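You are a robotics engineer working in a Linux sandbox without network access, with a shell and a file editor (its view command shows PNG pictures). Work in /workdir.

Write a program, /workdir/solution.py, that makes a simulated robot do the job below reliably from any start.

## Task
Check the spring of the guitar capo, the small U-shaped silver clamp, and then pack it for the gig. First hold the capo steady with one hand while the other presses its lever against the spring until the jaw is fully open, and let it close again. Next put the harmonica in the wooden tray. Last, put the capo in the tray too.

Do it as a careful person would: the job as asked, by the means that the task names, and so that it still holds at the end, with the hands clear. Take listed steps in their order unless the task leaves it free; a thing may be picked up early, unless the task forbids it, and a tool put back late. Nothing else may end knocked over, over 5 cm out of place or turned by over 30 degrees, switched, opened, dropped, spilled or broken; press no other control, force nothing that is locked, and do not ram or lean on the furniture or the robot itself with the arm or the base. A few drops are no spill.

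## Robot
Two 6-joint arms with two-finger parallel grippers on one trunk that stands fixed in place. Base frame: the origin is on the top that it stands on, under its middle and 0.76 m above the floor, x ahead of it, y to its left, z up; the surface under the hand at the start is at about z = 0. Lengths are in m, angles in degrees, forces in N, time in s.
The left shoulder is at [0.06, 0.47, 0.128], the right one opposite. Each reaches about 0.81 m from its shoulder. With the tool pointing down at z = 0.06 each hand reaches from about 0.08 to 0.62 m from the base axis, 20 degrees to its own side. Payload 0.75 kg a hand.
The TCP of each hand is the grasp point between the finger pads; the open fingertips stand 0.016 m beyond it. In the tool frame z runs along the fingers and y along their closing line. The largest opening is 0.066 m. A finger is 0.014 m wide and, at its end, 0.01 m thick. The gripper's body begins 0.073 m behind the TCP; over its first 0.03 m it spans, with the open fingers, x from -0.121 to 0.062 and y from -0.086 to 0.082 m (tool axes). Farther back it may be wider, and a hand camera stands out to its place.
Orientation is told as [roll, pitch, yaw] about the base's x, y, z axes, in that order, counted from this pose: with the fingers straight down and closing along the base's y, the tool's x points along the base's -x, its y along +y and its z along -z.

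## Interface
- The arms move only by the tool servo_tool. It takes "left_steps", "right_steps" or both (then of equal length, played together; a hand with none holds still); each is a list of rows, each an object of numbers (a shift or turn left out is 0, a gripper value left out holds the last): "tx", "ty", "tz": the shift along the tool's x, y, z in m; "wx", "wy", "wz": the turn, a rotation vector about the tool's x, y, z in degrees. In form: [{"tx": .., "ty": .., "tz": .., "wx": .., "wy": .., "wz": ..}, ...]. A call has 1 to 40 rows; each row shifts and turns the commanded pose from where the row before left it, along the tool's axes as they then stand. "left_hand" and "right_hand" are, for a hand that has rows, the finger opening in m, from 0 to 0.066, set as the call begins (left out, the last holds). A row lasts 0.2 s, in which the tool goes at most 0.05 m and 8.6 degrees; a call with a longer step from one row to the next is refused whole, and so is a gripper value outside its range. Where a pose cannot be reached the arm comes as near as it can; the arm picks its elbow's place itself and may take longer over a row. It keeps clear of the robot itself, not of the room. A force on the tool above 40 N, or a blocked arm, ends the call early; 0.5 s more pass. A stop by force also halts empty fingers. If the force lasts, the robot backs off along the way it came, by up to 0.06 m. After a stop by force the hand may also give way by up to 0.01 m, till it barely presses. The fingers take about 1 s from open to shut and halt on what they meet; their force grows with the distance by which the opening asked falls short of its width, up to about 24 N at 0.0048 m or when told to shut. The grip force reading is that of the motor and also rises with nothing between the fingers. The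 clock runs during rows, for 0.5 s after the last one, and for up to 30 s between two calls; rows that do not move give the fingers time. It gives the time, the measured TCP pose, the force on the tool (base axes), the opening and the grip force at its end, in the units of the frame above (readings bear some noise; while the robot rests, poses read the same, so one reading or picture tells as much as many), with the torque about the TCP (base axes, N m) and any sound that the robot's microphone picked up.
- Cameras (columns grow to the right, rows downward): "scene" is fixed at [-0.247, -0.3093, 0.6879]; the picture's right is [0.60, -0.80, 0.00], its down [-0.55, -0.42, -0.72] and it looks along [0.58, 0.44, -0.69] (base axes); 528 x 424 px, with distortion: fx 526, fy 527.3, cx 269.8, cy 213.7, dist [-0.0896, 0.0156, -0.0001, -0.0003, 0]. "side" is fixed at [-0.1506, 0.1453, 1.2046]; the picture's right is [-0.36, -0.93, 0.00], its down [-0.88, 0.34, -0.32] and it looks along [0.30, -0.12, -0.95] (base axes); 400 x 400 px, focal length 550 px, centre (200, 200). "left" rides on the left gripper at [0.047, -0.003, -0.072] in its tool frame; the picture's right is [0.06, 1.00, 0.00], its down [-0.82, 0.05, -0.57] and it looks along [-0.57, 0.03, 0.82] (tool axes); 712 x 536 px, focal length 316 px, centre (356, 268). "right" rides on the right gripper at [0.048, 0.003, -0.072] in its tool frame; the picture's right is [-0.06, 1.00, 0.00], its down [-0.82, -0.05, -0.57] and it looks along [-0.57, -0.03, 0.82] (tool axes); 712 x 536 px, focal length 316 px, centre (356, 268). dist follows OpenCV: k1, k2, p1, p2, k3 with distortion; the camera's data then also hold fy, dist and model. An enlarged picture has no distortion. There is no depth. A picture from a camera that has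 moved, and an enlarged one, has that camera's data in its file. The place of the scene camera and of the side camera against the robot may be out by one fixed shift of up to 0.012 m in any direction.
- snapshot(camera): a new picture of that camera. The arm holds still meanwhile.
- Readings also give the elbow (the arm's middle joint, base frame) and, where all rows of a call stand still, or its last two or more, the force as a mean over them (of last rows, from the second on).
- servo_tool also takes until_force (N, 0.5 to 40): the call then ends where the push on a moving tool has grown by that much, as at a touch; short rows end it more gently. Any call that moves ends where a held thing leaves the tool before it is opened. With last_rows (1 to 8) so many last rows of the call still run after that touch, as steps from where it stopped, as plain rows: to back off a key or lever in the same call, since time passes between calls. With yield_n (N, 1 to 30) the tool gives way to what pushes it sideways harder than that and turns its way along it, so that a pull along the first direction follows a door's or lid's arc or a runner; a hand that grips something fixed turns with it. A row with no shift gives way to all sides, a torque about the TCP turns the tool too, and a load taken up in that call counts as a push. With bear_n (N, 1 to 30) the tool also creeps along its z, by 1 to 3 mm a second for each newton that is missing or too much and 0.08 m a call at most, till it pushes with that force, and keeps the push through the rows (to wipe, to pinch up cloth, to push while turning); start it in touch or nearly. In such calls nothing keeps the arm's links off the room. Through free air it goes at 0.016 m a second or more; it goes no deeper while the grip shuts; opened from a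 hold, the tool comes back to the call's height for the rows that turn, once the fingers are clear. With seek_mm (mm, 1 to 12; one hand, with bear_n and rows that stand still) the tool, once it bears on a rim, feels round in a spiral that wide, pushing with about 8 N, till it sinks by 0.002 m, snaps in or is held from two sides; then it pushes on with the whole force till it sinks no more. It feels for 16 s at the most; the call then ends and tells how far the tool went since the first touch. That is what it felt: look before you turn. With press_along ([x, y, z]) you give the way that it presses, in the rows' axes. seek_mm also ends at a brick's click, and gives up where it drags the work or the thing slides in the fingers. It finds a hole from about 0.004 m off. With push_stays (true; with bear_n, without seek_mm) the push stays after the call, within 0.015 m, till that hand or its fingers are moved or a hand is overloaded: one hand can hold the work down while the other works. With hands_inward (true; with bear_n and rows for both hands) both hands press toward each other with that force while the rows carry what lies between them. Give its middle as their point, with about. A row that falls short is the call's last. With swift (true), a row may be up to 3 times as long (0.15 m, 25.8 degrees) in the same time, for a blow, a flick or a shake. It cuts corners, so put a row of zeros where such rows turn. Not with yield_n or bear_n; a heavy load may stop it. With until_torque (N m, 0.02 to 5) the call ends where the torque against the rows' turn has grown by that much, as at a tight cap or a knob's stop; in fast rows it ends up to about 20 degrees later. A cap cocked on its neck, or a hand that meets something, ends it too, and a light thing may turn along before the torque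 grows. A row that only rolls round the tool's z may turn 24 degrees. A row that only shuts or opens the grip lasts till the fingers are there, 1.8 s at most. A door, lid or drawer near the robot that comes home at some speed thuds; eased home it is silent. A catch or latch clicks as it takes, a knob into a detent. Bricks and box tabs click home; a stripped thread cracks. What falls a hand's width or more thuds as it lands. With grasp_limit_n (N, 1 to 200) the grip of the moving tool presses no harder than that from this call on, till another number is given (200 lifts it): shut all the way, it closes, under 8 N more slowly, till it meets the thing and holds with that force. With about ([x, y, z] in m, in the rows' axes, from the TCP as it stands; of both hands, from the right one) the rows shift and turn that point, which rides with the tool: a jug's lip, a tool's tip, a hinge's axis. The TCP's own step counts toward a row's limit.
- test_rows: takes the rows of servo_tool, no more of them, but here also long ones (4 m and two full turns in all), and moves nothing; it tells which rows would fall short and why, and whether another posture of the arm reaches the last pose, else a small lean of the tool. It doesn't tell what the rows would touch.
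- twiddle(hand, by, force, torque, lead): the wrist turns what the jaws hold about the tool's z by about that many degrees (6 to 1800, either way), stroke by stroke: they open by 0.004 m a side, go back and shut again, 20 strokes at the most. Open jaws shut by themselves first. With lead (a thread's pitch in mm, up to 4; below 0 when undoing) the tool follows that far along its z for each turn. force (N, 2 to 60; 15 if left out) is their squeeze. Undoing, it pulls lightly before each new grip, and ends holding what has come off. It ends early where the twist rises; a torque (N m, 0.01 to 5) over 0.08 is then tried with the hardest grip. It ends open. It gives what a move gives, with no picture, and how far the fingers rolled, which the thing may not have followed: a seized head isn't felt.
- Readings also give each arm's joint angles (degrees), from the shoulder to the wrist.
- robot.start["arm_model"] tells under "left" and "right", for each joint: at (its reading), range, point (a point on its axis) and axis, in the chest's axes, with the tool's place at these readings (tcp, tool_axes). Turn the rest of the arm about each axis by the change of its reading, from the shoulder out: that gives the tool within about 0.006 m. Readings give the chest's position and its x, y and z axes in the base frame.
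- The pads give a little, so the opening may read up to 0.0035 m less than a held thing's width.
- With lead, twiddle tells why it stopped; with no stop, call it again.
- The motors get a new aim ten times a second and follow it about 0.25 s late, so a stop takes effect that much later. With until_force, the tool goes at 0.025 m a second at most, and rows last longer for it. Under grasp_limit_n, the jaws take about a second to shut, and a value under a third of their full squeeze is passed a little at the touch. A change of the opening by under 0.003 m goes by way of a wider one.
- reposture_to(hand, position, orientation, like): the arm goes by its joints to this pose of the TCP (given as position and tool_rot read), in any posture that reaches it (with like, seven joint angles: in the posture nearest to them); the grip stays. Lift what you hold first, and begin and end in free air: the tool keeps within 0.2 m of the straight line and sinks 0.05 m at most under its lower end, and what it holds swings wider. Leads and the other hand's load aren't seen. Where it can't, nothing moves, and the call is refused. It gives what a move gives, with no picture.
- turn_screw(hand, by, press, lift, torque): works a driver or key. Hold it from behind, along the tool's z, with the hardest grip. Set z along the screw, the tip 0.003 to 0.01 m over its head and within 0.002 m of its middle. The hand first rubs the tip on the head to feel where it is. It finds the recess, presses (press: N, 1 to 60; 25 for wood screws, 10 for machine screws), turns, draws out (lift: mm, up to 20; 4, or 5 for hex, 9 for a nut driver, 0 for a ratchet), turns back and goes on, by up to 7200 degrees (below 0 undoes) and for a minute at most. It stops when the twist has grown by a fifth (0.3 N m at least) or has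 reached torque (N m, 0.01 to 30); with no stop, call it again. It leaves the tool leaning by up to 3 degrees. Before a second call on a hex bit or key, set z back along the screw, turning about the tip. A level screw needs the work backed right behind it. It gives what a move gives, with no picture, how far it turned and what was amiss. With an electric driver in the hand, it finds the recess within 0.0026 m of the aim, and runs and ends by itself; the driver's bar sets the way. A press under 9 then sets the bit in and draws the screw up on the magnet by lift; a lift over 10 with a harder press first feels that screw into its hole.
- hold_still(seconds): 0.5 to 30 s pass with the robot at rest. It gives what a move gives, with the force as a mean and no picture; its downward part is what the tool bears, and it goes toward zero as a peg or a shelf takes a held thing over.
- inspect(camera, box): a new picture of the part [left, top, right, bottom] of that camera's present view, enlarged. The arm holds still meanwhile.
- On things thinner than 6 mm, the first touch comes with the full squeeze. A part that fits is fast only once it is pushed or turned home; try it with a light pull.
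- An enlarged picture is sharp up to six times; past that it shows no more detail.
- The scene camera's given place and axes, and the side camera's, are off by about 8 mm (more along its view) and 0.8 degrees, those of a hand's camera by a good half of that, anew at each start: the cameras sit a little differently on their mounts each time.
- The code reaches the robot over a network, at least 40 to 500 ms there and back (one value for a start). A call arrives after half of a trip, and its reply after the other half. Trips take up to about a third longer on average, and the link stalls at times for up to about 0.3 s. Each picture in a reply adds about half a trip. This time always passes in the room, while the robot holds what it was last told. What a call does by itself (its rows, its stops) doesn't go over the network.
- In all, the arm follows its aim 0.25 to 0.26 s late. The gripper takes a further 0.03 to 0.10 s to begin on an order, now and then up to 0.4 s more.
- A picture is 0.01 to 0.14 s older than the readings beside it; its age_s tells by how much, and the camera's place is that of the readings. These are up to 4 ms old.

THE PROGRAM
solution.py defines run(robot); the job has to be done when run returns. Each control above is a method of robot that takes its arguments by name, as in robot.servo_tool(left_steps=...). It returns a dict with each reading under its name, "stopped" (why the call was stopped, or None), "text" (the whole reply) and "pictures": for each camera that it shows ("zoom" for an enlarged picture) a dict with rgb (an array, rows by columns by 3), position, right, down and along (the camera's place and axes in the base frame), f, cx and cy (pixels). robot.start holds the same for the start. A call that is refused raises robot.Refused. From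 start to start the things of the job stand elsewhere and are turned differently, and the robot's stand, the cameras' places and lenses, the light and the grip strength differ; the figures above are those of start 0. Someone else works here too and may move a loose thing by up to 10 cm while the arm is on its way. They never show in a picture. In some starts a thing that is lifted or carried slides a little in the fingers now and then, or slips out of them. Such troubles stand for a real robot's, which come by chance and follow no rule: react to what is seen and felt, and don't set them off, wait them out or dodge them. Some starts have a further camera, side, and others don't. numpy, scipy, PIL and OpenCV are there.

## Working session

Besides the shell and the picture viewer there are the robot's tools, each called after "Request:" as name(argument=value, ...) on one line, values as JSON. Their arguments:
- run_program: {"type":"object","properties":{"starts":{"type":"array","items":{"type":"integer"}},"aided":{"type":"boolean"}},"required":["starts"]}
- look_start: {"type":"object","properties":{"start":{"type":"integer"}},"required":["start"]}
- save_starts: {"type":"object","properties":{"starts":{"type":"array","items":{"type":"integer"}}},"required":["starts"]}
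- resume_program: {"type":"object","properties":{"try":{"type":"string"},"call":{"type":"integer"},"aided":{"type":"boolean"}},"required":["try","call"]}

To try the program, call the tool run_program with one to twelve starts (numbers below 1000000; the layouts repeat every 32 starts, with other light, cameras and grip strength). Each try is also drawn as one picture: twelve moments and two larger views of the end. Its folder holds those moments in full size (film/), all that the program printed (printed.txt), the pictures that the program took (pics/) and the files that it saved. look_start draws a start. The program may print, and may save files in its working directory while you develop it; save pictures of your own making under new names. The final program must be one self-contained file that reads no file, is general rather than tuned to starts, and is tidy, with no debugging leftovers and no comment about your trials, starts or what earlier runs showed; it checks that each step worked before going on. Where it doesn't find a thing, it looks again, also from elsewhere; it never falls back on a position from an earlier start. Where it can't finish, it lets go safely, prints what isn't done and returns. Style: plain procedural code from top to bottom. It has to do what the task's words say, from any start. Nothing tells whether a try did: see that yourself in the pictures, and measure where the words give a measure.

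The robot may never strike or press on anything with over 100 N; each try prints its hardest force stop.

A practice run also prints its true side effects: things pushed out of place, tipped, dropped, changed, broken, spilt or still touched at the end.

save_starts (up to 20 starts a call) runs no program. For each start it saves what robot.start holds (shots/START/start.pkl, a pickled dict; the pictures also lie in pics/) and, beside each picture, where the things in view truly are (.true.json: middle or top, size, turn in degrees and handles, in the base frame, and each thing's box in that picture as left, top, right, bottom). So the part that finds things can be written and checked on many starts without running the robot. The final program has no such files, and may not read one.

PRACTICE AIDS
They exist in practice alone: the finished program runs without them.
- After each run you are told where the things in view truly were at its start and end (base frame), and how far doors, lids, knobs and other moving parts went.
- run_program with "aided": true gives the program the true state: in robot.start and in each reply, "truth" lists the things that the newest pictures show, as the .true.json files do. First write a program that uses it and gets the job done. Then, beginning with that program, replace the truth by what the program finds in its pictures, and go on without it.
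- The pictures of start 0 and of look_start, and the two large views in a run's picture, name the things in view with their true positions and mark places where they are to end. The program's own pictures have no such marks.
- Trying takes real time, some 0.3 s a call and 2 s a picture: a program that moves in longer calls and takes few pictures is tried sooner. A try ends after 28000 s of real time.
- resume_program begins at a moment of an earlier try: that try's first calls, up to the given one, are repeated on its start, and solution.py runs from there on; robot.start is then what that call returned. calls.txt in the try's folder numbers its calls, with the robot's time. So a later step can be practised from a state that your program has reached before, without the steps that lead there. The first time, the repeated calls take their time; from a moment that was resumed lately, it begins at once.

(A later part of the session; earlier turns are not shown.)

```bash
cd /workdir && cat dev/job.py dev/dbg.py dev/p8.py
```

```text
# ---------------------------------------------------------------- checking the spring

LIFTED_CAPO = dict(CAPO, tint=None)  # in the air its metal mirrors the table, so any edge counts
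FULLY_OPEN = 23.0  # degrees; the jaw's stop is at 25
PRESENTED = tool_frame([0.41, -0.06, 0.095], [0, 55, -90])
STAND_BY = tool_frame([0.36, 0.17, 0.2], [0, 0, -90])
PRESS = frame([-0.019, 0.0005, 0.008], [0, 55, 15]) @ frame(-TIP)  # the left fingertips just inside the U


def jaw_angle():
    """The jaw's angle in degrees as the holding hand's camera shows it; None if it does not."""
    if not holding("right"):
        return None
    _, angle, match, _ = best_fit(look("right"), LIFTED_CAPO, [tool("right") @ state["right"]["held"]],
                                  [0.002] * 3 + [0.04, 0.06, 0.04, 0.06], (0.25, 0.12, 0.06), np.radians(np.arange(0, 26, 5)))
    return np.degrees(angle) if match > 0.8 else None


def well_held():
    """Whether the capo sits about square in the fingers, with the tips well down on its bar."""
    held = state["right"]["held"]
    x, _, z = apply(inv(held), TIP)
    return np.degrees(np.linalg.norm(untwist(CAPO_GRIP @ held)[3:])) < 20 and -0.003 < x < 0.021 and z < 0.005


def present_capo():
    """Hold the capo out to the left hand, open end up; if it sits askew, set it down and grip it anew."""
    for _ in range(5):
        if not pick_up("right", CAPO):
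            return False
        if well_held():
            rise("right", 0.08)
            if holding("right"):
                settle("right", PRESENTED, 0.006, stride=0.018)
            if measure_held("right") and well_held():
                return True
        if holding("right"):
            rise("right", 0.07)
        if carry("right", BENCH, 0.05):
            set_down("right", BENCH)
    return False


def enter_capo(depth):
    """Guide the shut left fingers into the capo's U; gives the tool's pose there, or None."""
    capo = tool("right") @ state["right"]["held"]
    move("left", STAND_BY, stride=0.035, opening=0.066)
    for back, count, step in ((0.055, 2, 0.009), (0.032, 1, 0.004), (0.015, 0, 0)):
        if not count:
            set_fingers("left", 0)
        settle("left", capo @ PRESS @ frame([0, 0, -back]), 0.003 if count else 0.0015, tries=3)
        view, grid = look("left"), step * np.arange(-count, count + 1)
        guesses = [shifted(capo, view["camera"][:3, :2] @ [x, y]) for x in grid for y in grid]
        capo, _, match, _ = best_fit(view, LIFTED_CAPO, guesses, [0.002 + 0.003 * count] * 3 + [0.03] * 3 + [1e-6],
                                     (0.25, 0.12, 0.06))
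        if match < 0.76:
            return None
    if not (measure_held("right") and well_held()):
        return None
    inside = capo @ PRESS @ frame([0, 0, depth])
    return inside if move("left", inside, stride=0.008) else None


def press_lever(inside):
    """Part the left fingers so that one presses the lever to its stop, then ease it back; gives the angle reached."""
    lead = state["left"]["command"] - joints("left")

    def part_fingers(opening):
        along = frame([0, -np.clip(opening - 0.01, 0, 0.02) / 2, 0])
        send({"left": [inverse("left", inside @ along, joints("left")) + lead] * 5}, opening)
        return reading("left", "opening")

    width, angle = 0.0, None
    for asked in np.arange(0.008, 0.05, 0.0032):
        before, width = width, part_fingers(asked)
        if asked > 0.017 and asked - width < 0.001:  # no spring to be felt: the finger is off the lever
            return None
        if asked > 0.02 and width - before < 0.0013:
            angle = jaw_angle()
        if (angle or 0) > FULLY_OPEN or not holding("right"):
            break
    for asked in [*np.arange(width + 0.004, 0.0032, -0.0032), 0]:
        part_fingers(asked)
    return angle


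def check_spring():
    for depth in (0, 0.002, 0, 0.004, 0.002):
        if not present_capo():
            return False
        inside = enter_capo(depth)
        opened = None if inside is None else press_lever(inside)
        outward = (tool("right") @ state["right"]["held"])[:3, :2] @ -PRESS[:2, 2]  # a pull this way cannot tip the capo
        move("left", shifted(tool("left"), 0.03 * outward), stride=0.005)
        move("left", tool("left") @ frame([0, 0, -0.05]))
        closed = jaw_angle()
        move("left", STAND_BY, stride=0.035)
        if opened is not None and opened > FULLY_OPEN and (closed is None or closed < 5):
            return True
    return False


# ---------------------------------------------------------------- packing

FLOOR = 0.006  # the height of the tray's floor
CARRY = 0.06  # a thing this far above the floor clears the tray's rim
HARMONICA_PLACE = frame([-0.028, 0.002, FLOOR], [0, 0, 33])  # in the tray's axes; leaves a corner for the capo


def find_tray(hand):
    tray = search(hand, TRAY)
    if tray is not None:
        state["tray"] = nearest_turn(tray, np.eye(4))
    return tray is not None


def tray_is_there(hand):
    """Carry the held thing over the tray and correct the tray's place from there; False if it does not show."""
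    tray = state["tray"]
    over = tray @ frame([0.01, 0, FLOOR], [0, 0, INWARD[hand]]) @ tool_frame([-0.025, 0, 0], [0, 0, 0]) @ state[hand]["held"]
    if not carry(hand, frame([*over[:2, 3], FLOOR], [0, 0, heading(over)]), CARRY):
        return False
    tray = spot(look_past(hand), TRAY, tray[:2, 3], 0.04, tray)
    if tray is not None:
        state["tray"] = nearest_turn(tray, np.eye(4))
    return tray is not None


def capo_place():
    """The place on the tray's floor with the most room for the capo and the fingers around it."""
    grip = inv(state["right"]["held"])
    points = np.vstack([apply(grip, finger_points(0.023))] + [box_points(span, 3) for span, _ in CAPO["blocks"]])
    shifts = np.mgrid[-0.06:0.061:0.004, -0.036:0.037:0.004, FLOOR:1].reshape(3, -1).T
    far = np.linalg.norm(apply(state["tray"], shifts) - state["right"]["points"][1], axis=1)
    options = []
    for yaw in range(-40, 141, 10):
        placed = apply(frame(turn=[0, 0, yaw]), points) + shifts[:, None]
        room = np.minimum(clearance(placed, np.eye(4), WALLS),
                          clearance(placed, state["packed"], [np.array([[-0.051, -0.014, -0.01], [0.051, 0.014, 0.021]])]))
        merit = room - 0.1 * np.maximum(far - 0.57, 0) - 1e-5 * abs(yaw - 50)
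        options.append((merit.max(), yaw, shifts[merit.argmax()]))
    _, yaw, shift = max(options)
    return frame(shift, [0, 0, yaw])


def harmonica_place():
    grip = inv(state["left"]["held"])
    return nearest_turn(HARMONICA_PLACE, grip @ tool_frame([0, 0, 0], [0, 0, 0]))


def put_in_tray(hand, place):
    """Set the held thing down in the tray; place() tells where, in the tray's axes."""
    for _ in range(3):
        rise(hand, 0.095)
        if holding(hand) and tray_is_there(hand) and measure_held(hand):
            target = state["tray"] @ place()
            if carry(hand, target, CARRY, 0.003) and measure_held(hand):
                set_down(hand, target)
        if not (holding(hand) and find_tray(hand)):
            return


def seen_in_tray(hand, shape):
    """The pose in the tray's axes at which a thing lies inside it; None if it is not seen there."""
    for shift, turn, height in ((0.0, 0, 0.21), (0.03, 25, 0.19), (0.02, -25, 0.25)):
        x, y = state["tray"][:2, 3]
        view = look_down(hand, x + shift, y, INWARD[hand] + turn, height)
        tray = spot(view, TRAY, (x, y), 0.13)
        if tray is None:
            continue
        state["tray"] = nearest_turn(tray, np.eye(4))
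        pose = spot(view, shape, tray[:2, 3], 0.08)
        if pose is not None:
            inside = inv(state["tray"]) @ pose
            outline = apply(inside, np.vstack([box_points(span, 2) for span, _ in shape["blocks"]]))
            if np.all(np.abs(outline[:, :2]) < [0.096, 0.061]):
                state[shape["name"]] = pose
                return frame([*inside[:2, 3], FLOOR], [0, 0, heading(inside)])
    return None


def pack(hand, shape, place):
    for _ in range(5):
        if not pick_up(hand, shape):
            return None
        put_in_tray(hand, place)
        if not holding(hand):
            pose = seen_in_tray(hand, shape)
            if pose is not None:
                return pose
    return None


def pack_harmonica():
    carry("right", BENCH, 0.03)
    if not find_tray("left"):
        return False
    state["packed"] = pack("left", HARMONICA, harmonica_place)
    return state["packed"] is not None


def pack_capo():
    park("left")
    return pack("right", CAPO, capo_place) is not None


def let_go():
    """Set down whatever is still held, and take both hands away."""
    for hand, x, y in (("left", 0.38, 0.22), ("right", *BENCH[:2, 3])):
        if holding(hand):
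            place = frame([x, y, 0], [0, 0, heading(tool(hand) @ state[hand]["held"])])
            rise(hand, 0.09)
            if carry(hand, place, CARRY):
                set_down(hand, place)
        park(hand)


def run(robot):
    set_up(robot)
    for hand in ("left", "right"):
        calibrate(hand, robot.start["pictures"][hand])
    steps = [("check the capo's spring", check_spring), ("put the harmonica in the tray", pack_harmonica),
             ("put the capo in the tray", pack_capo)]
    try:
        park("left")
        while steps and steps[0][1]():
            steps.pop(0)
    except robot.Refused as refusal:
        print("A call was refused:", refusal)
    try:
        let_go()
    except robot.Refused as refusal:
        print("A call was refused:", refusal)
    print("Not done: " + "; ".join(name for name, _ in steps) if steps else "All done.")

import pickle, time
np.set_printoptions(precision=4, suppress=True, linewidth=220)
LOG = []; DEPTH = [0]
def log(*a):
    with open('log.txt', 'a') as f: print('%6.1f' % state['readings']['t'], ' ' * DEPTH[0], *a, file=f)
def ps(p):
    if isinstance(p, np.ndarray) and p.shape == (4, 4):
        return '(%.1f %.1f %.1f | %.1f %.1f %.1f)' % (*(p[:3, 3] * 1000), *Rotation.from_matrix(p[:3, :3]).as_euler('xyz', degrees=True))
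    if isinstance(p, dict): return p.get('name', 'view')
    if isinstance(p, float): return '%.4f' % p
    if isinstance(p, (list, tuple)) or callable(p): return '..'
    return str(p)
def true(name):
    for x in state.get('truth', []):
        if x['name'] == name and (name != 'capo jaw' or 'now' in x): return x
def look(hand):
    r = state['robot'].snapshot(camera=hand)
    for x in r.get('truth', []):
        state['truth'] = [x] + [y for y in state.get('truth', []) if not (y['name'] == x['name'] and ('centre' in y) == ('centre' in x))]
    LOG.append(dict(tag=str(len(LOG)), hand=hand, pic=r['pictures'][hand], fits=[], correction=state[hand]['correction'], thing=state[hand]['thing'], held=state[hand].get('held'),
                    readings={k: v for k, v in state['readings'].items() if k not in ('pictures', 'text', 'truth')}, truth=list(r.get('truth', []))))
    view = hand_view(hand, r['pictures'][hand]); view['log'] = len(LOG) - 1
    return view
_best_fit = best_fit
def best_fit(view, shape, guesses, spread, *a, **k):
    r = _best_fit(view, shape, guesses, spread, *a, **k)
    LOG[view['log']]['fits'].append((shape, guesses, spread, r))
    t = true(dict(capo='guitar capo', harmonica='harmonica', tray='wooden tray')[shape['name']]); j = true('capo jaw')
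    log('FIT', view['log'], shape['name'], ps(r[0]), 'jaw %.1f m %.2f s %.2f' % (np.degrees(r[1]), r[2], r[3]),
        *(['TRUE', t.get('centre'), t.get('yaw'), j and j['now']] if t else []))
    return r
_move = move
def move(hand, goal, *a, **k):
    ok = _move(hand, goal, *a, **k)
    log('move', hand, np.round(goal[:3, 3] * 1000).astype(int), 'err', np.round((tool(hand)[:3, 3] - goal[:3, 3]) * 1000, 1), '%.1f' % np.degrees(np.linalg.norm(untwist(inv(goal) @ tool(hand))[3:])), 'F', np.round(reading(hand, 'ft_force')).astype(int), 'open', reading(hand, 'opening'))
    return ok
_send = send
def send(paths, opening=None):
    ok = _send(paths, opening)
    if not ok: log('STOPPED', state['readings']['stopped'])
    for h in paths:
        if opening is not None and abs(opening - state[h].get('asked', -1)) > 1e-6:
            state[h]['asked'] = opening; log('fingers', h, '%.4f' % opening, reading(h, 'opening'), reading(h, 'finger_force'))
    for line in state['readings']['text'].split('\n'):
        if 'sound' in line or 'thud' in line or 'heard' in line: log('SOUND', line)
    return ok
def traced(name):
    f = globals()[name]
    def g(*a, **k):
        log('>', name, *map(ps, a)); DEPTH[0] += 1
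        r = f(*a, **k)
        DEPTH[0] -= 1
        log('<', name, ps(r), *(['held', ps(inv(state[a[0]]['held']))] if name == 'measure_held' else []))
        return r
    globals()[name] = g
for _n in 'search come_down measure_held pick_up set_down jaw_angle present_capo enter_capo press_lever check_spring tray_is_there capo_place put_in_tray seen_in_tray pack let_go harmonica_grip'.split():
    if _n in globals(): traced(_n)
_run = run
def run(robot):
    t0 = time.time()
    try: _run(robot)
    finally:
        for l in LOG: l['pic'] = dict(l['pic'], rgb=cv2.imencode('.png', l['pic']['rgb'])[1])
        pickle.dump(LOG, open('log.pkl', 'wb')); log('END real %.0f s' % (time.time() - t0), 'cal', state['left'].get('calibrated'), state['right'].get('calibrated'))

def rel():
    return inv(tool('right') @ state['right']['held']) @ tool('left')
def experiment(delta, psi, tip, steps, pitch=55):
    global PRESS, PRESENTED
    PRESS = frame(np.array(tip) / 1000, [0, delta, psi]) @ frame(-TIP)
    PRESENTED = tool_frame([0.41, -0.06, 0.095 + 0.002 * (pitch - 55)], [0, pitch, -90])
    log('EXP', delta, psi, tip)
    if not present_capo(): return
    inside = enter_capo(0)
    if inside is not None:
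        lead = state["left"]["command"] - joints("left"); r0 = apply(rel(), TIP); l0 = apply(tool('left'), TIP); R = (tool('right') @ state['right']['held'])[:3, :3]
        look('right')
        for asked in steps:
            along = frame([0, -np.clip(asked - 0.01, 0, 0.02) / 2, 0])
            send({"left": [inverse("left", inside @ along, joints("left")) + lead] * 5}, asked)
            look('right')
            log('STEP', len(LOG) - 1, '%.0f/%.1f' % (asked * 1e3, reading('left', 'opening') * 1e3), 'jaw', true('capo jaw')['now'], 'rel', np.round((apply(rel(), TIP) - r0) * 1e3, 1),
                'left', np.round((apply(tool('left'), TIP) - l0) @ R * 1e3, 1), 'ro', reading('right', 'opening'))
            if asked > 0.02 and reading('left', 'opening') > asked - 0.001 and asked == max(steps): break
    outward = (tool("right") @ state["right"]["held"])[:3, :2] @ -PRESS[:2, 2]
    move("left", shifted(tool("left"), 0.03 * outward / np.linalg.norm(outward)), stride=0.005)
    move("left", tool("left") @ frame([0, 0, -0.05]))
    move("left", STAND_BY, stride=0.035)
def check_spring():
    set_fingers('left', 0)
    for a in (0.004, 0.008, 0.0112, 0.0144, 0.0176, 0.021):
        send({'left': [state['left']['command']] * 5}, a); log('STEP free', a, reading('left', 'opening'))
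    S = (0.008, 0.014, 0.02, 0.026, 0.032, 0.036, 0.02, 0.01, 0)
    experiment(55, 15, (-19, 0.5, 8), S)
    experiment(55, 15, (-16, 1.3, 10.5), S)
    experiment(55, 5, (-15.5, -1.5, 8), S)
    experiment(30, 0, (-14, -1, 9), S, 72)
    experiment(30, 8, (-15, 0, 11), S, 72)
    return False
```

```bash
cd /workdir; grep -n "EXP" runs/019_start8/log.txt; awk '/EXP 30 0/,0' runs/019_start8/log.txt | cut -c1-190
```

```text
15:  16.5  EXP 55 15 (-19, 0.5, 8)
104: 124.5  EXP 55 15 (-16, 1.3, 10.5)
154: 182.1  EXP 55 5 (-15.5, -1.5, 8)
202: 231.9  EXP 30 0 (-14, -1, 9)
259: 296.6  EXP 30 8 (-15, 0, 11)
 231.9  EXP 30 0 (-14, -1, 9)
 231.9  > present_capo
 231.9   > pick_up right capo
 231.9   < pick_up True
 234.2   move right [410 -60 129] err [0.9 0.  1.5] 0.5 F [2 2 4] open 0.0088
 234.2   > measure_held right
 234.2    FIT 44 capo (396.3 -37.7 136.0 | 0.8 70.1 -90.7) jaw 0.0 m 0.97 s 0.51 TRUE [0.397, -0.048, 0.137] -84.0 -0.0
 234.2    FIT 44 capo (395.9 -37.0 135.6 | -0.8 66.4 -90.2) jaw -0.0 m 0.96 s 0.53 TRUE [0.397, -0.048, 0.137] -84.0 -0.0
 234.2    FIT 44 capo (396.2 -35.8 136.4 | -1.3 79.2 -91.0) jaw -0.0 m 0.97 s 0.53 TRUE [0.397, -0.048, 0.137] -84.0 -0.0
 234.2    FIT 44 capo (396.2 -42.3 136.2 | -0.3 51.6 -89.0) jaw -0.0 m 0.88 s 0.51 TRUE [0.397, -0.048, 0.137] -84.0 -0.0
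 234.2    FIT 44 capo (396.2 -35.0 136.7 | -1.6 83.0 -91.6) jaw -0.0 m 0.94 s 0.55 TRUE [0.397, -0.048, 0.137] -84.0 -0.0
 234.2   < measure_held True held (12.7 15.2 18.7 | -178.6 -2.2 -179.4)
 234.2  < present_capo True
 234.2  > enter_capo 0
 236.9   fingers left 0.0660 0.0663 0.1
 236.9   move left [360 170 200] err [-0.5 -0.2 -1.6] 0.3 F [ 4 -2  6] open 0.0663
 242.8   move left [397  28 168] err [-1.1  0.7 -2.8] 0.7 F [11 -7 -5] open 0.0663
 244.3   move left [397  28 168] err [-0.6  0.2 -1.3] 0.2 F [11 -6 -5] open 0.0663
 244.3   FIT 45 capo (405.8 -41.7 135.7 | 4.6 71.1 -85.4) jaw -0.0 m 0.97 s 1.00 TRUE [0.396, -0.049, 0.134] -85.0 -0.0
 250.0   move left [404   1 165] err [-0.1  0.6 -1.8] 0.4 F [-12  11   1] open 0.0663
 250.0   FIT 46 capo (404.3 -41.5 134.1 | 4.7 71.2 -84.0) jaw -0.0 m 0.97 s 1.00 TRUE [0.396, -0.049, 0.133] -86.0 -0.0
 255.0   fingers left 0.0000 0.0002 22.4
 256.5   move left [402 -15 160] err [-1.9  1.4 -1.1] 0.3 F [-11  11   2] open 0.0002
 258.0   move left [402 -15 160] err [ 0.9 -0.9  1.1] 0.2 F [-11  10   2] open 0.0002
 259.4   move left [402 -15 160] err [ 0.6 -0.4  0.8] 0.4 F [ 7 -7 -2] open 0.0002
 259.4   FIT 47 capo (403.5 -41.1 132.9 | 3.3 71.4 -84.3) jaw -0.0 m 0.94 s 0.75 TRUE [0.396, -0.049, 0.132] -86.0 -0.0
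 259.4   > measure_held right
 259.4    FIT 48 capo (395.2 -38.9 131.0 | 0.4 69.3 -90.6) jaw 0.0 m 0.97 s 0.52 TRUE [0.396, -0.049, 0.132] -86.0 -0.0
 259.4    FIT 48 capo (394.9 -38.4 130.8 | -1.4 66.6 -90.6) jaw -0.0 m 0.96 s 0.53 TRUE [0.396, -0.049, 0.132] -86.0 -0.0
 259.4    FIT 48 capo (395.1 -37.0 131.5 | -1.3 78.6 -91.1) jaw -0.0 m 0.95 s 0.51 TRUE [0.396, -0.049, 0.132] -86.0 -0.0
 259.4    FIT 48 capo (394.7 -42.3 131.1 | -1.7 54.7 -91.5) jaw -0.0 m 0.87 s 0.52 TRUE [0.396, -0.049, 0.132] -86.0 -0.0
 259.4    FIT 48 capo (395.1 -36.4 132.2 | -4.6 83.5 -95.5) jaw -0.0 m 0.93 s 0.53 TRUE [0.396, -0.049, 0.132] -86.0 -0.0
 259.4   < measure_held True held (12.6 15.0 18.8 | -178.8 -2.6 180.0)
 263.5   move left [402 -30 156] err [ 0.9 -0.1 -2.2] 0.6 F [-9 11  2] open 0.0002
 263.5  < enter_capo (401.5 -29.9 155.8 | 174.8 78.5 87.6)
 265.4  fingers left 0.0080 0.0042 0.1
 265.4  STEP 50 8/4.2 jaw 5.8 rel [-0.4 -2.1  0.4] left [ 0.1 -1.   1.2] ro 0.0088
 267.3  fingers left 0.0140 0.0097 0.1
 267.3  STEP 51 14/9.7 jaw 13.3 rel [-0.2 -4.3  0.7] left [ 0.5 -2.   2.1] ro 0.0088
 269.2  fingers left 0.0200 0.0146 0.0
 269.2  STEP 52 20/14.6 jaw 20.1 rel [ 0.3 -6.9  0.4] left [ 1.8 -3.3  2.7] ro 0.0088
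 271.1  fingers left 0.0260 0.0194 0.0
 271.1  SOUND heard: thud
 271.1  STEP 53 26/19.4 jaw 25.0 rel [ 0.2 -8.7  0.4] left [ 2.1 -4.5  2.8] ro 0.0088
 273.0  fingers left 0.0320 0.0215 0.1
 273.0  STEP 54 32/21.5 jaw 25.0 rel [ 0.5 -8.3  0.1] left [ 3.  -5.3  2. ] ro 0.0089
 279.7  fingers left 0.0360 0.0216 0.0
 279.7  STEP 55 36/21.6 jaw 25.0 rel [ 0.2 -9.   0.4] left [ 3.5 -6.7  1.2] ro 0.0089
 281.5  fingers left 0.0200 0.0155 0.1
 281.5  STEP 56 20/15.5 jaw 19.1 rel [-0.2 -7.2  0.5] left [ 3.2 -5.9  0.9] ro 0.0088
 283.4  fingers left 0.0100 0.0051 0.0
 283.4  STEP 57 10/5.1 jaw 6.7 rel [-0.8 -2.7  0.5] left [ 1.2 -2.5  0.1] ro 0.0088
 285.5  fingers left 0.0000 0.0 24.4
 285.5  STEP 58 0/0.0 jaw -0.0 rel [-1.9  0.1  1.4] left [-0.3 -0.7  0.4] ro 0.0088
 288.7  move left [402 -20 182] err [ 0.   0.1 -2.3] 0.6 F [ 10 -10  -4] open 0.0
 290.6  move left [399  29 190] err [ 0.2 -0.3  2.4] 0.6 F [ 12 -12  -4] open 0.0
 296.6  move left [360 170 200] err [-1.5  1.5  0.7] 0.4 F [ 13 -13   6] open 0.0
 296.6  EXP 30 8 (-15, 0, 11)
 296.6  > present_capo
 296.6   > pick_up right capo
 296.6   < pick_up True
 298.1   move right [410 -60 129] err [-1.9 -0.9 -3.8] 1.0 F [  0  -2 -10] open 0.0088
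 298.1   > measure_held right
 298.1    FIT 59 capo (393.5 -38.7 130.8 | -0.8 69.6 -92.4) jaw -0.0 m 0.98 s 0.52 TRUE [0.394, -0.049, 0.132] -87.0 -0.0
 298.1    FIT 59 capo (393.1 -38.1 130.2 | -2.1 67.1 -91.9) jaw -0.0 m 0.97 s 0.53 TRUE [0.394, -0.049, 0.132] -87.0 -0.0
 298.1    FIT 59 capo (393.2 -36.8 131.0 | -5.0 78.6 -94.6) jaw -0.0 m 0.96 s 0.53 TRUE [0.394, -0.049, 0.132] -87.0 -0.0
 298.1    FIT 59 capo (393.2 -43.9 131.2 | -1.2 49.7 -90.8) jaw -0.0 m 0.90 s 0.52 TRUE [0.394, -0.049, 0.132] -87.0 -0.0
 298.1    FIT 59 capo (393.6 -37.3 127.1 | -17.2 86.7 -108.6) jaw 0.0 m 0.85 s 0.50 TRUE [0.394, -0.049, 0.132] -87.0 -0.0
 298.1   < measure_held True held (12.8 15.3 18.5 | -177.9 -1.9 -179.8)
 298.1  < present_capo True
 298.1  > enter_capo 0
 301.3   fingers left 0.0660 0.0659 0.1
 301.3   move left [360 170 200] err [ 0.1 -0.6 -2.4] 0.4 F [-11  13  -8] open 0.0659
 307.5   move left [390  26 164] err [ 1.3 -1.   1.1] 0.4 F [13 -9 -6] open 0.0659
 307.5   FIT 60 capo (405.1 -38.5 137.0 | 4.4 70.3 -85.8) jaw -0.0 m 0.98 s 1.00 TRUE [0.396, -0.047, 0.136] -86.0 -0.0
 314.4   move left [400   3 167] err [-1.3  1.1 -1.8] 0.8 F [-11  11   1] open 0.0659
 314.4   FIT 61 capo (403.9 -37.7 138.1 | 5.1 70.4 -83.7) jaw -0.0 m 0.96 s 1.00 TRUE [0.396, -0.047, 0.138] -86.0 -0.0
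 319.2   fingers left 0.0000 0.0001 23.2
 320.8   move left [400 -13 165] err [-0.5  0.1 -1. ] 0.4 F [-11  12   1] open 0.0001
 320.8   FIT 62 capo (403.2 -37.1 139.0 | 6.0 70.8 -82.4) jaw -0.0 m 0.96 s 0.72 TRUE [0.395, -0.047, 0.139] -85.0 -0.0
 320.8   > measure_held right
 320.8    FIT 63 capo (395.2 -37.2 138.5 | 1.9 70.4 -90.2) jaw -0.0 m 0.97 s 0.54 TRUE [0.395, -0.047, 0.139] -85.0 -0.0
 320.8    FIT 63 capo (394.6 -36.4 137.9 | -0.3 67.1 -90.4) jaw 0.0 m 0.98 s 0.53 TRUE [0.395, -0.047, 0.139] -85.0 -0.0
 320.8    FIT 63 capo (394.9 -34.8 138.4 | 1.8 79.1 -88.9) jaw -0.0 m 0.94 s 0.51 TRUE [0.395, -0.047, 0.139] -85.0 -0.0
 320.8    FIT 63 capo (395.0 -41.6 138.7 | 0.8 51.6 -89.1) jaw -0.0 m 0.87 s 0.50 TRUE [0.395, -0.047, 0.139] -85.0 -0.0
 320.8    FIT 63 capo (395.1 -34.6 139.4 | -2.3 84.6 -94.4) jaw -0.0 m 0.91 s 0.53 TRUE [0.395, -0.047, 0.139] -85.0 -0.0
 320.8   < measure_held True held (12.5 15.0 18.3 | -178.1 -1.7 180.0)
 325.2   move left [400 -27 163] err [3.7 2.4 0.6] 0.3 F [-10  15   2] open 0.0001
 325.2  < enter_capo (400.4 -27.2 163.2 | 137.6 75.8 53.1)
 327.1  fingers left 0.0080 0.0047 0.0
 327.1  STEP 65 8/4.7 jaw 4.7 rel [ 0.7 -1.3  1. ] left [ 1.1 -1.1  1.6] ro 0.0088
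 329.0  fingers left 0.0140 0.0098 0.1
 329.0  STEP 66 14/9.8 jaw 11.6 rel [ 1.2 -4.2  1.2] left [ 2.2 -2.8  3. ] ro 0.0088
 330.9  fingers left 0.0200 0.0155 0.0
 330.9  STEP 67 20/15.5 jaw 18.7 rel [ 1.4 -7.1  1.6] left [ 3.2 -4.8  3.9] ro 0.0089
 332.7  fingers left 0.0260 0.0204 0.0
 332.7  SOUND heard: thud
 332.7  STEP 68 26/20.4 jaw 25.0 rel [ 2.3 -9.1  1.6] left [ 4.6 -6.9  4. ] ro 0.0088
 334.6  fingers left 0.0320 0.0223 0.1
 334.6  STEP 69 32/22.3 jaw 25.0 rel [ 2.3 -8.7  1.7] left [ 5.1 -7.3  3.6] ro 0.0088
 342.1  fingers left 0.0360 0.0223 0.0
 342.1  STEP 70 36/22.3 jaw 25.0 rel [ 2.1 -8.7  1.4] left [ 3.5 -7.2  3.4] ro 0.0088
 344.2  fingers left 0.0200 0.0151 0.0
 344.2  STEP 71 20/15.1 jaw 18.6 rel [ 1.4 -6.9  1.5] left [ 3.1 -6.8  3. ] ro 0.0088
 346.1  fingers left 0.0100 0.0062 0.0
 346.1  STEP 72 10/6.2 jaw 6.7 rel [ 1.2 -2.7  2.3] left [ 1.7 -3.3  3.1] ro 0.0088
 352.7  fingers left 0.0000 0.0 16.8
 352.7  STEP 73 0/0.0 jaw -0.0 rel [2.2 0.4 3.6] left [ 1.1 -2.   3.6] ro 0.0088
 355.9  move left [397 -18 192] err [-2.3 -3.1 -1.4] 0.1 F [ 8 -8 -6] open 0.0
 357.8  move left [390  28 199] err [ 0.  -0.6  3.9] 0.2 F [ 11 -11  -2] open 0.0
 364.0  move left [360 170 200] err [1.1 0.3 1. ] 0.7 F [ 13 -11   3] open 0.0
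 364.0  > let_go
 369.3   move left [300 320 220] err [-2.2 -0.1  2.9] 0.7 F [10 -8  4] open 0.0
 375.0   move right [ 425 -132   78] err [ 0.9 -0.4  0. ] 0.9 F [17 14 -1] open 0.0088
 375.0   > set_down right (410.0 -120.0 0.0 | 0.0 0.0 -87.9)
 377.1    move right [ 425 -132   30] err [ 0.5 -0.4  5.5] 0.5 F [2 2 6] open 0.0088
 378.6    move right [ 425 -132   30] err [-0.   0.6 -0.7] 0.3 F [3 2 5] open 0.0088
 380.5    move right [ 425 -132   18] err [ 0.2  0.2 -0.5] 0.3 F [2 3 4] open 0.0088
 383.3    fingers right 0.0178 0.0179 0.0
 385.8    move right [ 425 -132  120] err [ 0.4 -1.6 -4.9] 0.4 F [ 2  1 -8] open 0.0179
 385.8   < set_down None
 387.6   move right [ 426 -133  150] err [ 0.2  0.3 -0.4] 0.1 F [ 0 -1 -8] open 0.0179
 393.3   move right [ 380 -240  220] err [ 0.  -1.8  5. ] 0.7 F [11  9  2] open 0.0179
 393.3  < let_go None
 393.3  END real 501 s cal 0.9115472291377136 0.9961642365285978
```

```bash
cd /workdir && cat t20.py v.py rep.py ed.py lib.py pr.py
```

```text
import sys
exec(open('lib.py').read())
def wire(o):
    P=[]
    for s in (-1,1):
        n,f=TIP+[.0051,s*o/2,0],TIP+[-.0051,s*o/2,0]
        P+=split(n,f,[0,0,1],[1,1],.003)+split(n,n+[.006,s*.0141,-.03],[0,s,0],[1,1],.003)+split(f,f+[-.0102,s*.0141,-.03],[0,s,0],[1,1],.003)
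    return np.array(P)
ims=[];lab=[]
for run in sys.argv[1:]:
    L=load2('runs/'+run);capoL=None
    for i,n in enumerate(L):
        if not n['fits'] or n['fits'][0][0]['name']!='capo': continue
        if n['hand']=='left': capoL=n['fits'][0][3][0];continue
        if capoL is None: continue
        rel=inv(capoL)@tool_of(n['readings'],'left')
        if np.linalg.norm(apply(rel,TIP))>.05: continue
        b=max(n['fits'],key=lambda f:f[3][2])[3];capoR=b[0]
        im=draw(n['pic']['rgb'],n['view'],capoR@rel,wire(n['readings']['left_opening']),(0,0,255),k=2)
        im=draw(None,n['view'],capoR,block_edges(CAPO,apply(inv(capoR),n['view']['camera'][:3,3]),b[1]),k=2,im=im)
        ims.append(im[:400,290:790]);lab.append(run[9:]+' %d'%i)
mont(ims,'pics/m.png',5,310,lab)
import sys
exec(open('lib.py').read())
L=load2(sys.argv[1]); idx=eval(sys.argv[2]) if len(sys.argv)>2 else range(len(L))
cols=int(sys.argv[3]) if len(sys.argv)>3 else 2; w=int(sys.argv[4]) if len(sys.argv)>4 else 712
mont([drawfit(L[i]) for i in idx],'pics/m.png',cols,w,[f"{i%len(L)} {L[i]['hand']}" for i in idx])
import sys,glob,re,os
for d in sorted(glob.glob('runs/%s_*'%sys.argv[1]),key=lambda x:int(x.split('start')[1])):
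    if not os.path.exists(d+'/log.txt'): continue
    T=open(d+'/log.txt').read().split('\n');c=lambda k:sum(k in l for l in T)
    print(d,'| t',T[-2].split()[0],'search',c('> search'),'downF',c('< come_down False'),'enter',c('> enter_capo'),'enterF',c('< enter_capo None'),'trayF',c('< tray_is_there False'),'setdown',c('> set_down'),'seenF',c('< seen_in_tray None'),'jaw',[l.split()[-1][:4] for l in T if '< jaw_angle' in l])
    m={}
    for l in T:
        r=re.search(r'FIT \d+ (\w+).* m ([\d.]+) s ([\d.]+)',l)
        if r: m.setdefault(r[1],[]).append(r[2][1:] if r[2][0]=='0' else '1')
    print('   m',*['%s:%s'%(k[0],' '.join(sorted(v)[:3])) for k,v in m.items()],'| in tray',*[' '.join(l.split()[3:5]+l.split()[-1:]) for l in T if '< seen_in_tray (' in l])
    on=False;w=[]
    for l in T:
        if '> press_lever' in l: on=True
        if on and 'fingers left' in l: w.append((float(l.split()[3]),float(l.split()[4])))
        if '< press_lever' in l:
            on=False
            if w: print('   press first %.1f max %.1f/%.1f last %.1f/%.1f'%tuple(1e3*x for x in (w[0][1],max(w)[1],max(w)[0],w[-2][1],w[-2][0])),end='')
            w=[]
    h=[(l.split()[0],re.findall(r'[-\d.]+',l.split('held (')[1])) for l in T if '< measure_held' in l]
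    print('  held x/z/tilt',*['%.0f/%.0f/%.0f'%(float(v[0]),float(v[2]),float(v[4])) for t,v in h])
    for l in T:
        if 'STOPPED' in l: print('   ',' '.join(l.split())[:110])
def sub(f,*pairs):
    s=open(f).read()
    for a,b in pairs:
        assert s.count(a)==1,(f,a,s.count(a))
        s=s.replace(a,b)
    open(f,'w').write(s)
def between(f,a,b,new):
    s=open(f).read();i=s.index(a);j=s.index(b,i) if b else len(s);open(f,'w').write(s[:i]+new+s[j:])
import pickle,glob,os,time
for _f in ('motion','vision','models','find','pick','job'):
    if os.path.exists(f'/workdir/dev/{_f}.py'): exec(open(f'/workdir/dev/{_f}.py').read())
np.set_printoptions(precision=4,suppress=True,linewidth=200)
from mont import mont
def draw(rgb,view,pose,pieces,col=(0,255,0),k=1,im=None,gamma=0.7):
    if im is None: im=cv2.resize((255*(rgb[...,::-1]/255.)**gamma).astype(np.uint8),None,fx=k,fy=k,interpolation=cv2.INTER_CUBIC)
    a=(project(view,apply(pose,pieces[:,:3]-0.6*pieces[:,3:6]))+.5)*k-.5;b=(project(view,apply(pose,pieces[:,:3]+0.6*pieces[:,3:6]))+.5)*k-.5
    for p,q in zip(a,b): cv2.line(im,tuple(np.int32(np.clip(p,-1e4,1e4)*16).tolist()),tuple(np.int32(np.clip(q,-1e4,1e4)*16).tolist()),col,1,cv2.LINE_AA,4)
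    return im
def crop(im,c,r):
    im=cv2.copyMakeBorder(im,r,r,r,r,0);u=int(np.clip(c[0],0,im.shape[1]-2*r));v=int(np.clip(c[1],0,im.shape[0]-2*r));return im[v:v+2*r,u:u+2*r]
def tool_of(r,h): return tool_frame(r[h+'_position'],r[h+'_tool_rot'])
def load(run):
    L=pickle.load(open(run+'/log.pkl','rb'));state.update(left={},right={})
    for l in L:
        if 'correction' not in state[l['hand']]: state['readings']=l['readings'];calibrate(l['hand'],l['pic'])
    for l in L: state['readings']=l['readings'];l['view']=hand_view(l['hand'],l['pic'])
    return L
def tr(l,name):
    for x in l['truth']:
        if x['name']==name and 'centre' in x: return frame(x['centre'][:2]+[0],[0,0,x['yaw']])
NAMES={'capo':'guitar capo','harmonica':'harmonica','tray':'wooden tray'}
def show(l,shape,pose,angle=0,r=110,k=2,col=(0,255,0)):
    v=l['view'];p=block_edges(shape,apply(inv(pose),v['camera'][:3,3]),angle)
    im=draw(l['pic']['rgb'],v,pose,p,col,k);return crop(im,project(v,pose[:3,3])*k,r*k)
def load2(run):
    L=pickle.load(open(run+'/log.pkl','rb'));state.update(left={},right={})
    for l in L:
        if l['pic']['rgb'].ndim<3: l['pic']['rgb']=cv2.imdecode(l['pic']['rgb'],1)
    for l in L: state['readings']=l['readings'];state[l['hand']]['correction']=l['correction'];l['view']=hand_view(l['hand'],l['pic'])
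    return L
def drawfit(l,k=1,gamma=.6,best=None):
    v=l['view'];im=cv2.resize((255*(l['pic']['rgb'][...,::-1]/255.)**gamma).astype(np.uint8),None,fx=k,fy=k,interpolation=cv2.INTER_CUBIC)
    if l['fits']:
      for sh,_,_,r in l['fits']:
        im=draw(None,v,r[0],block_edges(sh,apply(inv(r[0]),v['camera'][:3,3]),r[1]),k=k,im=im)
    return im
import sys,re
for d in sys.argv[1:]:
    on=False;print('==',d);last=''
    for l in open('runs/'+d+'/log.txt'):
        if 'move left' in l: last=l
        if '> press_lever' in l: on=True;print(' '.join(last.split()[:1]),re.search(r'err.*?F \[.*?\]',last)[0],end=': ')
        if on and 'fingers left' in l: print('%.0f/%.0f'%tuple(1e3*float(x) for x in l.split()[3:5]),end=' ')
        if on and 'SOUND' in l: print('THUD',end=' ')
        if on and '< jaw' in l: print('A='+l.split()[-1][:4],end=' ')
        if on and 'STOPPED' in l: print('STOP',end=' ')
        if '< press_lever' in l: on=False;print()
```

```bash
cd /workdir && cut -c1-175 runs/018_start6/log.txt | grep -v "FIT.*m 0.[0-6]" | head -120
```

```text
   3.5  move left [300 320 220] err [ 0.9 -0.6  0.9] 0.6 F [12 -7  6] open 0.066
   3.5  > check_spring
   3.5   > present_capo
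   3.5    > pick_up right capo
   3.5     > search right capo
   5.7      fingers right 0.0660 0.0662 0.1
   5.7      move right [ 330 -120  230] err [-1.7 -1.1  0.8] 0.2 F [11 15  7] open 0.0662
   5.7      FIT 0 capo (419.1 -115.2 0.0 | -1.0 -3.0 -31.4) jaw 0.0 m 0.97 s 1.00 TRUE [0.384, -0.078, 0.006] -34.0 -0.0
   5.7     < search (410.1 -106.1 -0.1 | 0.0 0.0 -31.4)
   5.7     > come_down right capo (12.6 14.3 17.5 | 180.0 0.0 180.0) 0.0200
  13.6      fingers right 0.0500 0.05 0.1
  13.6      move right [ 428 -100  108] err [ 0.1  1.8 -1. ] 0.6 F [-10 -10  -2] open 0.05
  13.6      FIT 1 capo (399.8 -99.5 -18.1 | -0.2 -2.3 -31.7) jaw -0.0 m 0.83 s 1.00 TRUE [0.384, -0.078, 0.006] -34.0 -0.0
  18.4      move right [414 -89  56] err [ 1.  -0.7 -0.6] 0.5 F [4 2 6] open 0.05
  18.4      FIT 2 capo (395.7 -90.8 -13.3 | -1.6 -7.4 -29.8) jaw 0.0 m 0.90 s 1.00 TRUE [0.384, -0.078, 0.006] -34.0 -0.0
  18.4      FIT 2 capo (395.3 -90.4 -11.7 | -0.9 -2.4 -30.2) jaw 0.0 m 0.90 s 1.00 TRUE [0.384, -0.078, 0.006] -34.0 -0.0
  23.0      fingers right 0.0200 0.0199 0.0
  23.0      move right [411 -81  29] err [0.4 0.8 0.3] 0.3 F [ 0 -1  4] open 0.0199
  23.0      FIT 3 capo (392.9 -85.7 -11.2 | 0.2 -6.4 -29.5) jaw -0.0 m 0.88 s 0.80 TRUE [0.384, -0.078, 0.006] -34.0 -0.0
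  23.0      FIT 3 capo (392.8 -85.0 -9.9 | 1.1 -1.8 -30.5) jaw -0.0 m 0.84 s 0.79 TRUE [0.384, -0.078, 0.006] -34.0 -0.0
  27.4      move right [409 -78  12] err [ 0.3 -0.1  0.2] 0.3 F [3 3 5] open 0.0199
  27.4     < come_down True
  29.7     fingers right 0.0000 0.0093 32.9
  31.9     move right [410 -78  42] err [-1.7 -0.9 -5.8] 0.3 F [-1 -1 -8] open 0.0087
  31.9     > measure_held right
  31.9      FIT 4 capo (388.9 -83.9 11.7 | -0.7 -7.1 -30.4) jaw -0.0 m 0.96 s 0.55 TRUE [0.381, -0.079, 0.03] -35.0 -0.0
  31.9      FIT 4 capo (388.9 -84.0 12.5 | -0.8 -13.1 -30.4) jaw 0.0 m 0.97 s 0.55 TRUE [0.381, -0.079, 0.03] -35.0 -0.0
  31.9      FIT 4 capo (387.5 -83.5 9.9 | -1.0 2.5 -32.1) jaw 0.0 m 0.94 s 0.58 TRUE [0.381, -0.079, 0.03] -35.0 -0.0
  31.9      FIT 4 capo (388.9 -84.5 12.1 | -3.6 -21.1 -28.8) jaw -0.0 m 0.98 s 0.56 TRUE [0.381, -0.079, 0.03] -35.0 -0.0
  31.9      FIT 4 capo (393.9 -83.5 22.4 | 0.2 25.3 -31.0) jaw -0.0 m 0.71 s 0.42 TRUE [0.381, -0.079, 0.03] -35.0 -0.0
  31.9     < measure_held True held (16.7 13.8 22.8 | 179.5 -7.2 -179.6)
  31.9    < pick_up True
  35.6    move right [408 -79  70] err [-1.3 -0.7  0.6] 0.1 F [-2 -2 -9] open 0.0087
  38.7    move right [ 427 -106   73] err [0.4 1.5 2.1] 0.6 F [-18 -16  -4] open 0.0087
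  38.7    > set_down right (410.0 -120.0 0.0 | 0.0 0.0 0.0)
  40.9     move right [ 427 -106   35] err [ 0.  -0.6  2.5] 0.1 F [3 3 5] open 0.0087
  42.5     move right [ 427 -106   35] err [ 0.3 -0.4 -0.6] 0.3 F [-1 -1  4] open 0.0087
  44.5     move right [ 427 -106   23] err [-0.2  0.2 -0.5] 0.2 F [2 3 5] open 0.0087
  46.9     fingers right 0.0177 0.0181 0.1
  49.6     move right [ 426 -106  120] err [-1.7 -1.1 -4.9] 0.3 F [-1 -1 -8] open 0.0181
  49.6    < set_down None
  49.6    > pick_up right capo
  49.6     > search right capo
  52.0      fingers right 0.0660 0.066 0.2
  52.0      move right [ 380 -120  230] err [-0.1 -2.4  1.9] 0.2 F [-1 -3 -9] open 0.066
  52.0      FIT 5 capo (437.4 -147.7 0.8 | -0.7 -1.7 -4.7) jaw 0.0 m 0.97 s 1.00 TRUE [0.407, -0.11, 0.006] -5.0 -0.0
  52.0     < search (430.7 -144.3 -0.0 | 0.0 0.0 -4.7)
  52.0     > come_down right capo (12.6 14.3 17.5 | 180.0 0.0 180.0) 0.0200
  59.5      fingers right 0.0500 0.0498 0.0
  59.5      move right [ 444 -131  108] err [-2.   1.6  2.2] 0.3 F [3 4 6] open 0.0498
  59.5      FIT 6 capo (425.0 -132.4 -22.7 | -0.2 -0.3 -2.8) jaw 0.0 m 0.85 s 1.00 TRUE [0.407, -0.11, 0.006] -5.0 -0.0
  63.9      move right [ 435 -117   56] err [ 2.   2.1 -0.7] 0.4 F [3 2 6] open 0.0498
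  63.9      FIT 7 capo (421.0 -123.4 -19.0 | -3.7 -3.1 -1.0) jaw 0.0 m 0.82 s 1.00 TRUE [0.407, -0.11, 0.006] -5.0 -0.0
  63.9      FIT 7 capo (417.5 -123.1 -11.1 | -2.2 -0.8 -0.6) jaw 0.0 m 0.82 s 1.00 TRUE [0.407, -0.11, 0.006] -5.0 -0.0
  68.1      fingers right 0.0200 0.0198 0.0
  68.1      move right [ 428 -106   29] err [-1.2 -1.3 -0.1] 0.2 F [4 3 5] open 0.0198
  69.7      move right [ 428 -106   29] err [ 0.8  1.1 -0.7] 0.2 F [-14 -13  -1] open 0.0198
  71.2      move right [ 428 -106   29] err [-0.3 -0.  -0.8] 0.5 F [14 15 -1] open 0.0198
  71.2      FIT 8 capo (414.5 -117.3 -9.3 | -3.3 -2.6 -0.6) jaw -0.0 m 0.87 s 0.70 TRUE [0.407, -0.11, 0.006] -5.0 -0.0
  71.2      FIT 8 capo (414.4 -117.1 -8.9 | -1.2 -1.1 -1.1) jaw -0.0 m 0.89 s 0.74 TRUE [0.407, -0.11, 0.006] -5.0 -0.0
  75.0      move right [ 426 -102   12] err [ 1.4 -0.9  1.1] 0.3 F [3 3 6] open 0.0198
  76.5      move right [ 426 -102   12] err [ 0.6 -1.2 -0.7] 0.3 F [-13 -14  -2] open 0.0198
  76.5     < come_down True
  79.0     fingers right 0.0000 0.0098 33.1
  81.2     move right [ 426 -102   42] err [-1.7  0.5 -3.7] 0.5 F [-1 -2 -8] open 0.0089
  81.2     > measure_held right
  81.2      FIT 9 capo (411.9 -115.4 13.9 | 0.4 -10.0 -1.3) jaw -0.0 m 0.97 s 0.55 TRUE [0.404, -0.111, 0.03] -7.0 -0.0
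  81.2      FIT 9 capo (411.9 -115.7 13.4 | -1.0 -13.5 -0.7) jaw 0.0 m 0.98 s 0.55 TRUE [0.404, -0.111, 0.03] -7.0 -0.0
  81.2      FIT 9 capo (410.4 -115.7 12.1 | -0.9 4.6 -3.0) jaw -0.0 m 0.88 s 0.56 TRUE [0.404, -0.111, 0.03] -7.0 -0.0
  81.2      FIT 9 capo (412.4 -115.8 13.5 | -2.0 -21.0 0.5) jaw 0.0 m 0.99 s 0.55 TRUE [0.404, -0.111, 0.03] -7.0 -0.0
  81.2     < measure_held True held (16.1 14.3 22.1 | -179.2 -10.5 -179.9)
  81.2    < pick_up True
  84.7    move right [ 424 -102   70] err [-0.6  0.3  1.5] 0.1 F [-1  0 -8] open 0.0001
  84.7    > pick_up right capo
  84.7     > search right capo
  85.7      STOPPED stopped in row 1 (right hand): the held thing left the tool; the commanded pose is now the measured one
  85.7      move right [ 424 -101  120] err [ -0.2  -0.2 -47.5] 0.0 F [1 1 1] open 0.0001
  88.5      fingers right 0.0660 0.0662 0.0
  88.5      move right [ 381 -115  230] err [ 0.2 -0.4 -2.8] 0.3 F [ 0 -1 -8] open 0.0662
  88.5      FIT 10 capo (468.2 -121.1 -1.2 | -2.7 -1.2 -13.7) jaw -0.0 m 0.96 s 1.00 TRUE [0.437, -0.084, 0.006] -15.0 -0.0
  88.5     < search (465.3 -110.3 -0.0 | 0.0 0.0 -13.7)
  88.5     > come_down right capo (12.6 14.3 17.5 | 180.0 0.0 180.0) 0.0200
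  95.6      fingers right 0.0500 0.0499 0.0
  95.6      move right [ 481 -100  108] err [-1.7 -2.1  1.7] 0.5 F [-20 -16  -3] open 0.0499
  95.6      FIT 11 capo (453.0 -103.2 -19.9 | 0.6 -2.6 -13.2) jaw 0.0 m 0.87 s 1.00 TRUE [0.437, -0.084, 0.006] -15.0 -0.0
 100.1      move right [462 -91  56] err [1.3 1.8 3. ] 0.3 F [4 2 6] open 0.0499
 100.1      FIT 12 capo (447.6 -95.6 -9.9 | -5.3 -2.8 -11.8) jaw -0.0 m 0.92 s 1.00 TRUE [0.437, -0.084, 0.006] -15.0 -0.0
 100.1      FIT 12 capo (447.4 -95.2 -9.0 | -2.9 -0.6 -11.9) jaw -0.0 m 0.89 s 1.00 TRUE [0.437, -0.084, 0.006] -15.0 -0.0
 104.4      fingers right 0.0200 0.0201 0.1
 104.4      move right [461 -80  30] err [-1.4 -0.2 -6.3] 0.5 F [-5 -5  2] open 0.0201
 105.9      move right [461 -80  30] err [-0.2  0.1 -3.3] 0.5 F [ 1  2 -7] open 0.0201
 107.4      move right [461 -80  30] err [-0.1 -0.4 -2.2] 0.4 F [ 3  2 -7] open 0.0201
 109.0      move right [461 -80  30] err [ 0.7  0.1 -0.3] 0.0 F [ 3  3 -5] open 0.0201
 109.0      FIT 13 capo (444.9 -89.7 -10.1 | -2.9 -3.5 -11.5) jaw -0.0 m 0.92 s 0.79 TRUE [0.437, -0.084, 0.006] -15.0 -0.0
 109.0      FIT 13 capo (444.7 -89.3 -9.3 | -1.0 -0.9 -11.7) jaw -0.0 m 0.90 s 0.78 TRUE [0.437, -0.084, 0.006] -15.0 -0.0
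 113.2      move right [459 -76  12] err [2.6 1.1 7.5] 0.7 F [4 3 5] open 0.0201
 114.7      move right [459 -76  12] err [-0.2 -0.8 -0.8] 0.4 F [5 4 5] open 0.0201
 114.7     < come_down True
 117.0     fingers right 0.0000 0.0098 33.1
 119.1     move right [458 -77  41] err [-1.2  0.  -5.9] 1.0 F [-1 -2 -8] open 0.009
 119.1     > measure_held right
 119.1      FIT 14 capo (441.6 -87.9 12.4 | -0.5 -6.9 -12.1) jaw -0.0 m 0.94 s 0.54 TRUE [0.435, -0.085, 0.029] -16.0 -0.0
 119.1      FIT 14 capo (441.9 -88.2 12.6 | -1.7 -11.8 -11.5) jaw -0.0 m 0.97 s 0.55 TRUE [0.435, -0.085, 0.029] -16.0 -0.0
 119.1      FIT 14 capo (447.0 -89.3 11.2 | -1.0 6.6 -13.1) jaw -0.0 m 0.84 s 0.47 TRUE [0.435, -0.085, 0.029] -16.0 -0.0
 119.1      FIT 14 capo (442.2 -88.8 12.0 | -4.5 -21.4 -10.0) jaw 0.0 m 0.98 s 0.54 TRUE [0.435, -0.085, 0.029] -16.0 -0.0
 119.1      FIT 14 capo (450.5 -90.2 10.2 | -1.9 15.5 -13.6) jaw -0.0 m 0.85 s 0.43 TRUE [0.435, -0.085, 0.029] -16.0 -0.0
 119.1     < measure_held True held (17.2 13.4 20.2 | 178.9 -12.2 179.9)
 119.1    < pick_up True
 123.2    STOPPED stopped in row 6 (right hand): the held thing left the tool; the commanded pose is now the measured one
 123.2    move right [457 -77  80] err [-2.  -0.2  1. ] 0.2 F [1 2 1] open 0.0
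 123.2    > measure_held right
 123.2    < measure_held False held (17.2 13.4 20.2 | 178.9 -12.2 179.9)
 123.2    > pick_up right capo
 123.2     > search right capo
 125.1      move right [455 -77 120] err [-0.3  1.1 -1.2] 0.4 F [-3 -1 -7] open 0.0
 127.7      fingers right 0.0660 0.0659 0.1
 127.7      move right [409 -89 230] err [-1.6 -1.8 -0.9] 0.4 F [-2 -2 -9] open 0.0659
 127.7      FIT 15 capo (493.0 -103.4 1.3 | -1.5 -0.4 -5.1) jaw -0.0 m 0.98 s 1.00 TRUE [0.465, -0.068, 0.006] -5.0 -0.0
 127.7     < search (492.3 -97.7 0.0 | 0.0 0.0 -5.1)
 127.7     > come_down right capo (12.6 14.3 17.5 | 180.0 0.0 180.0) 0.0200
```

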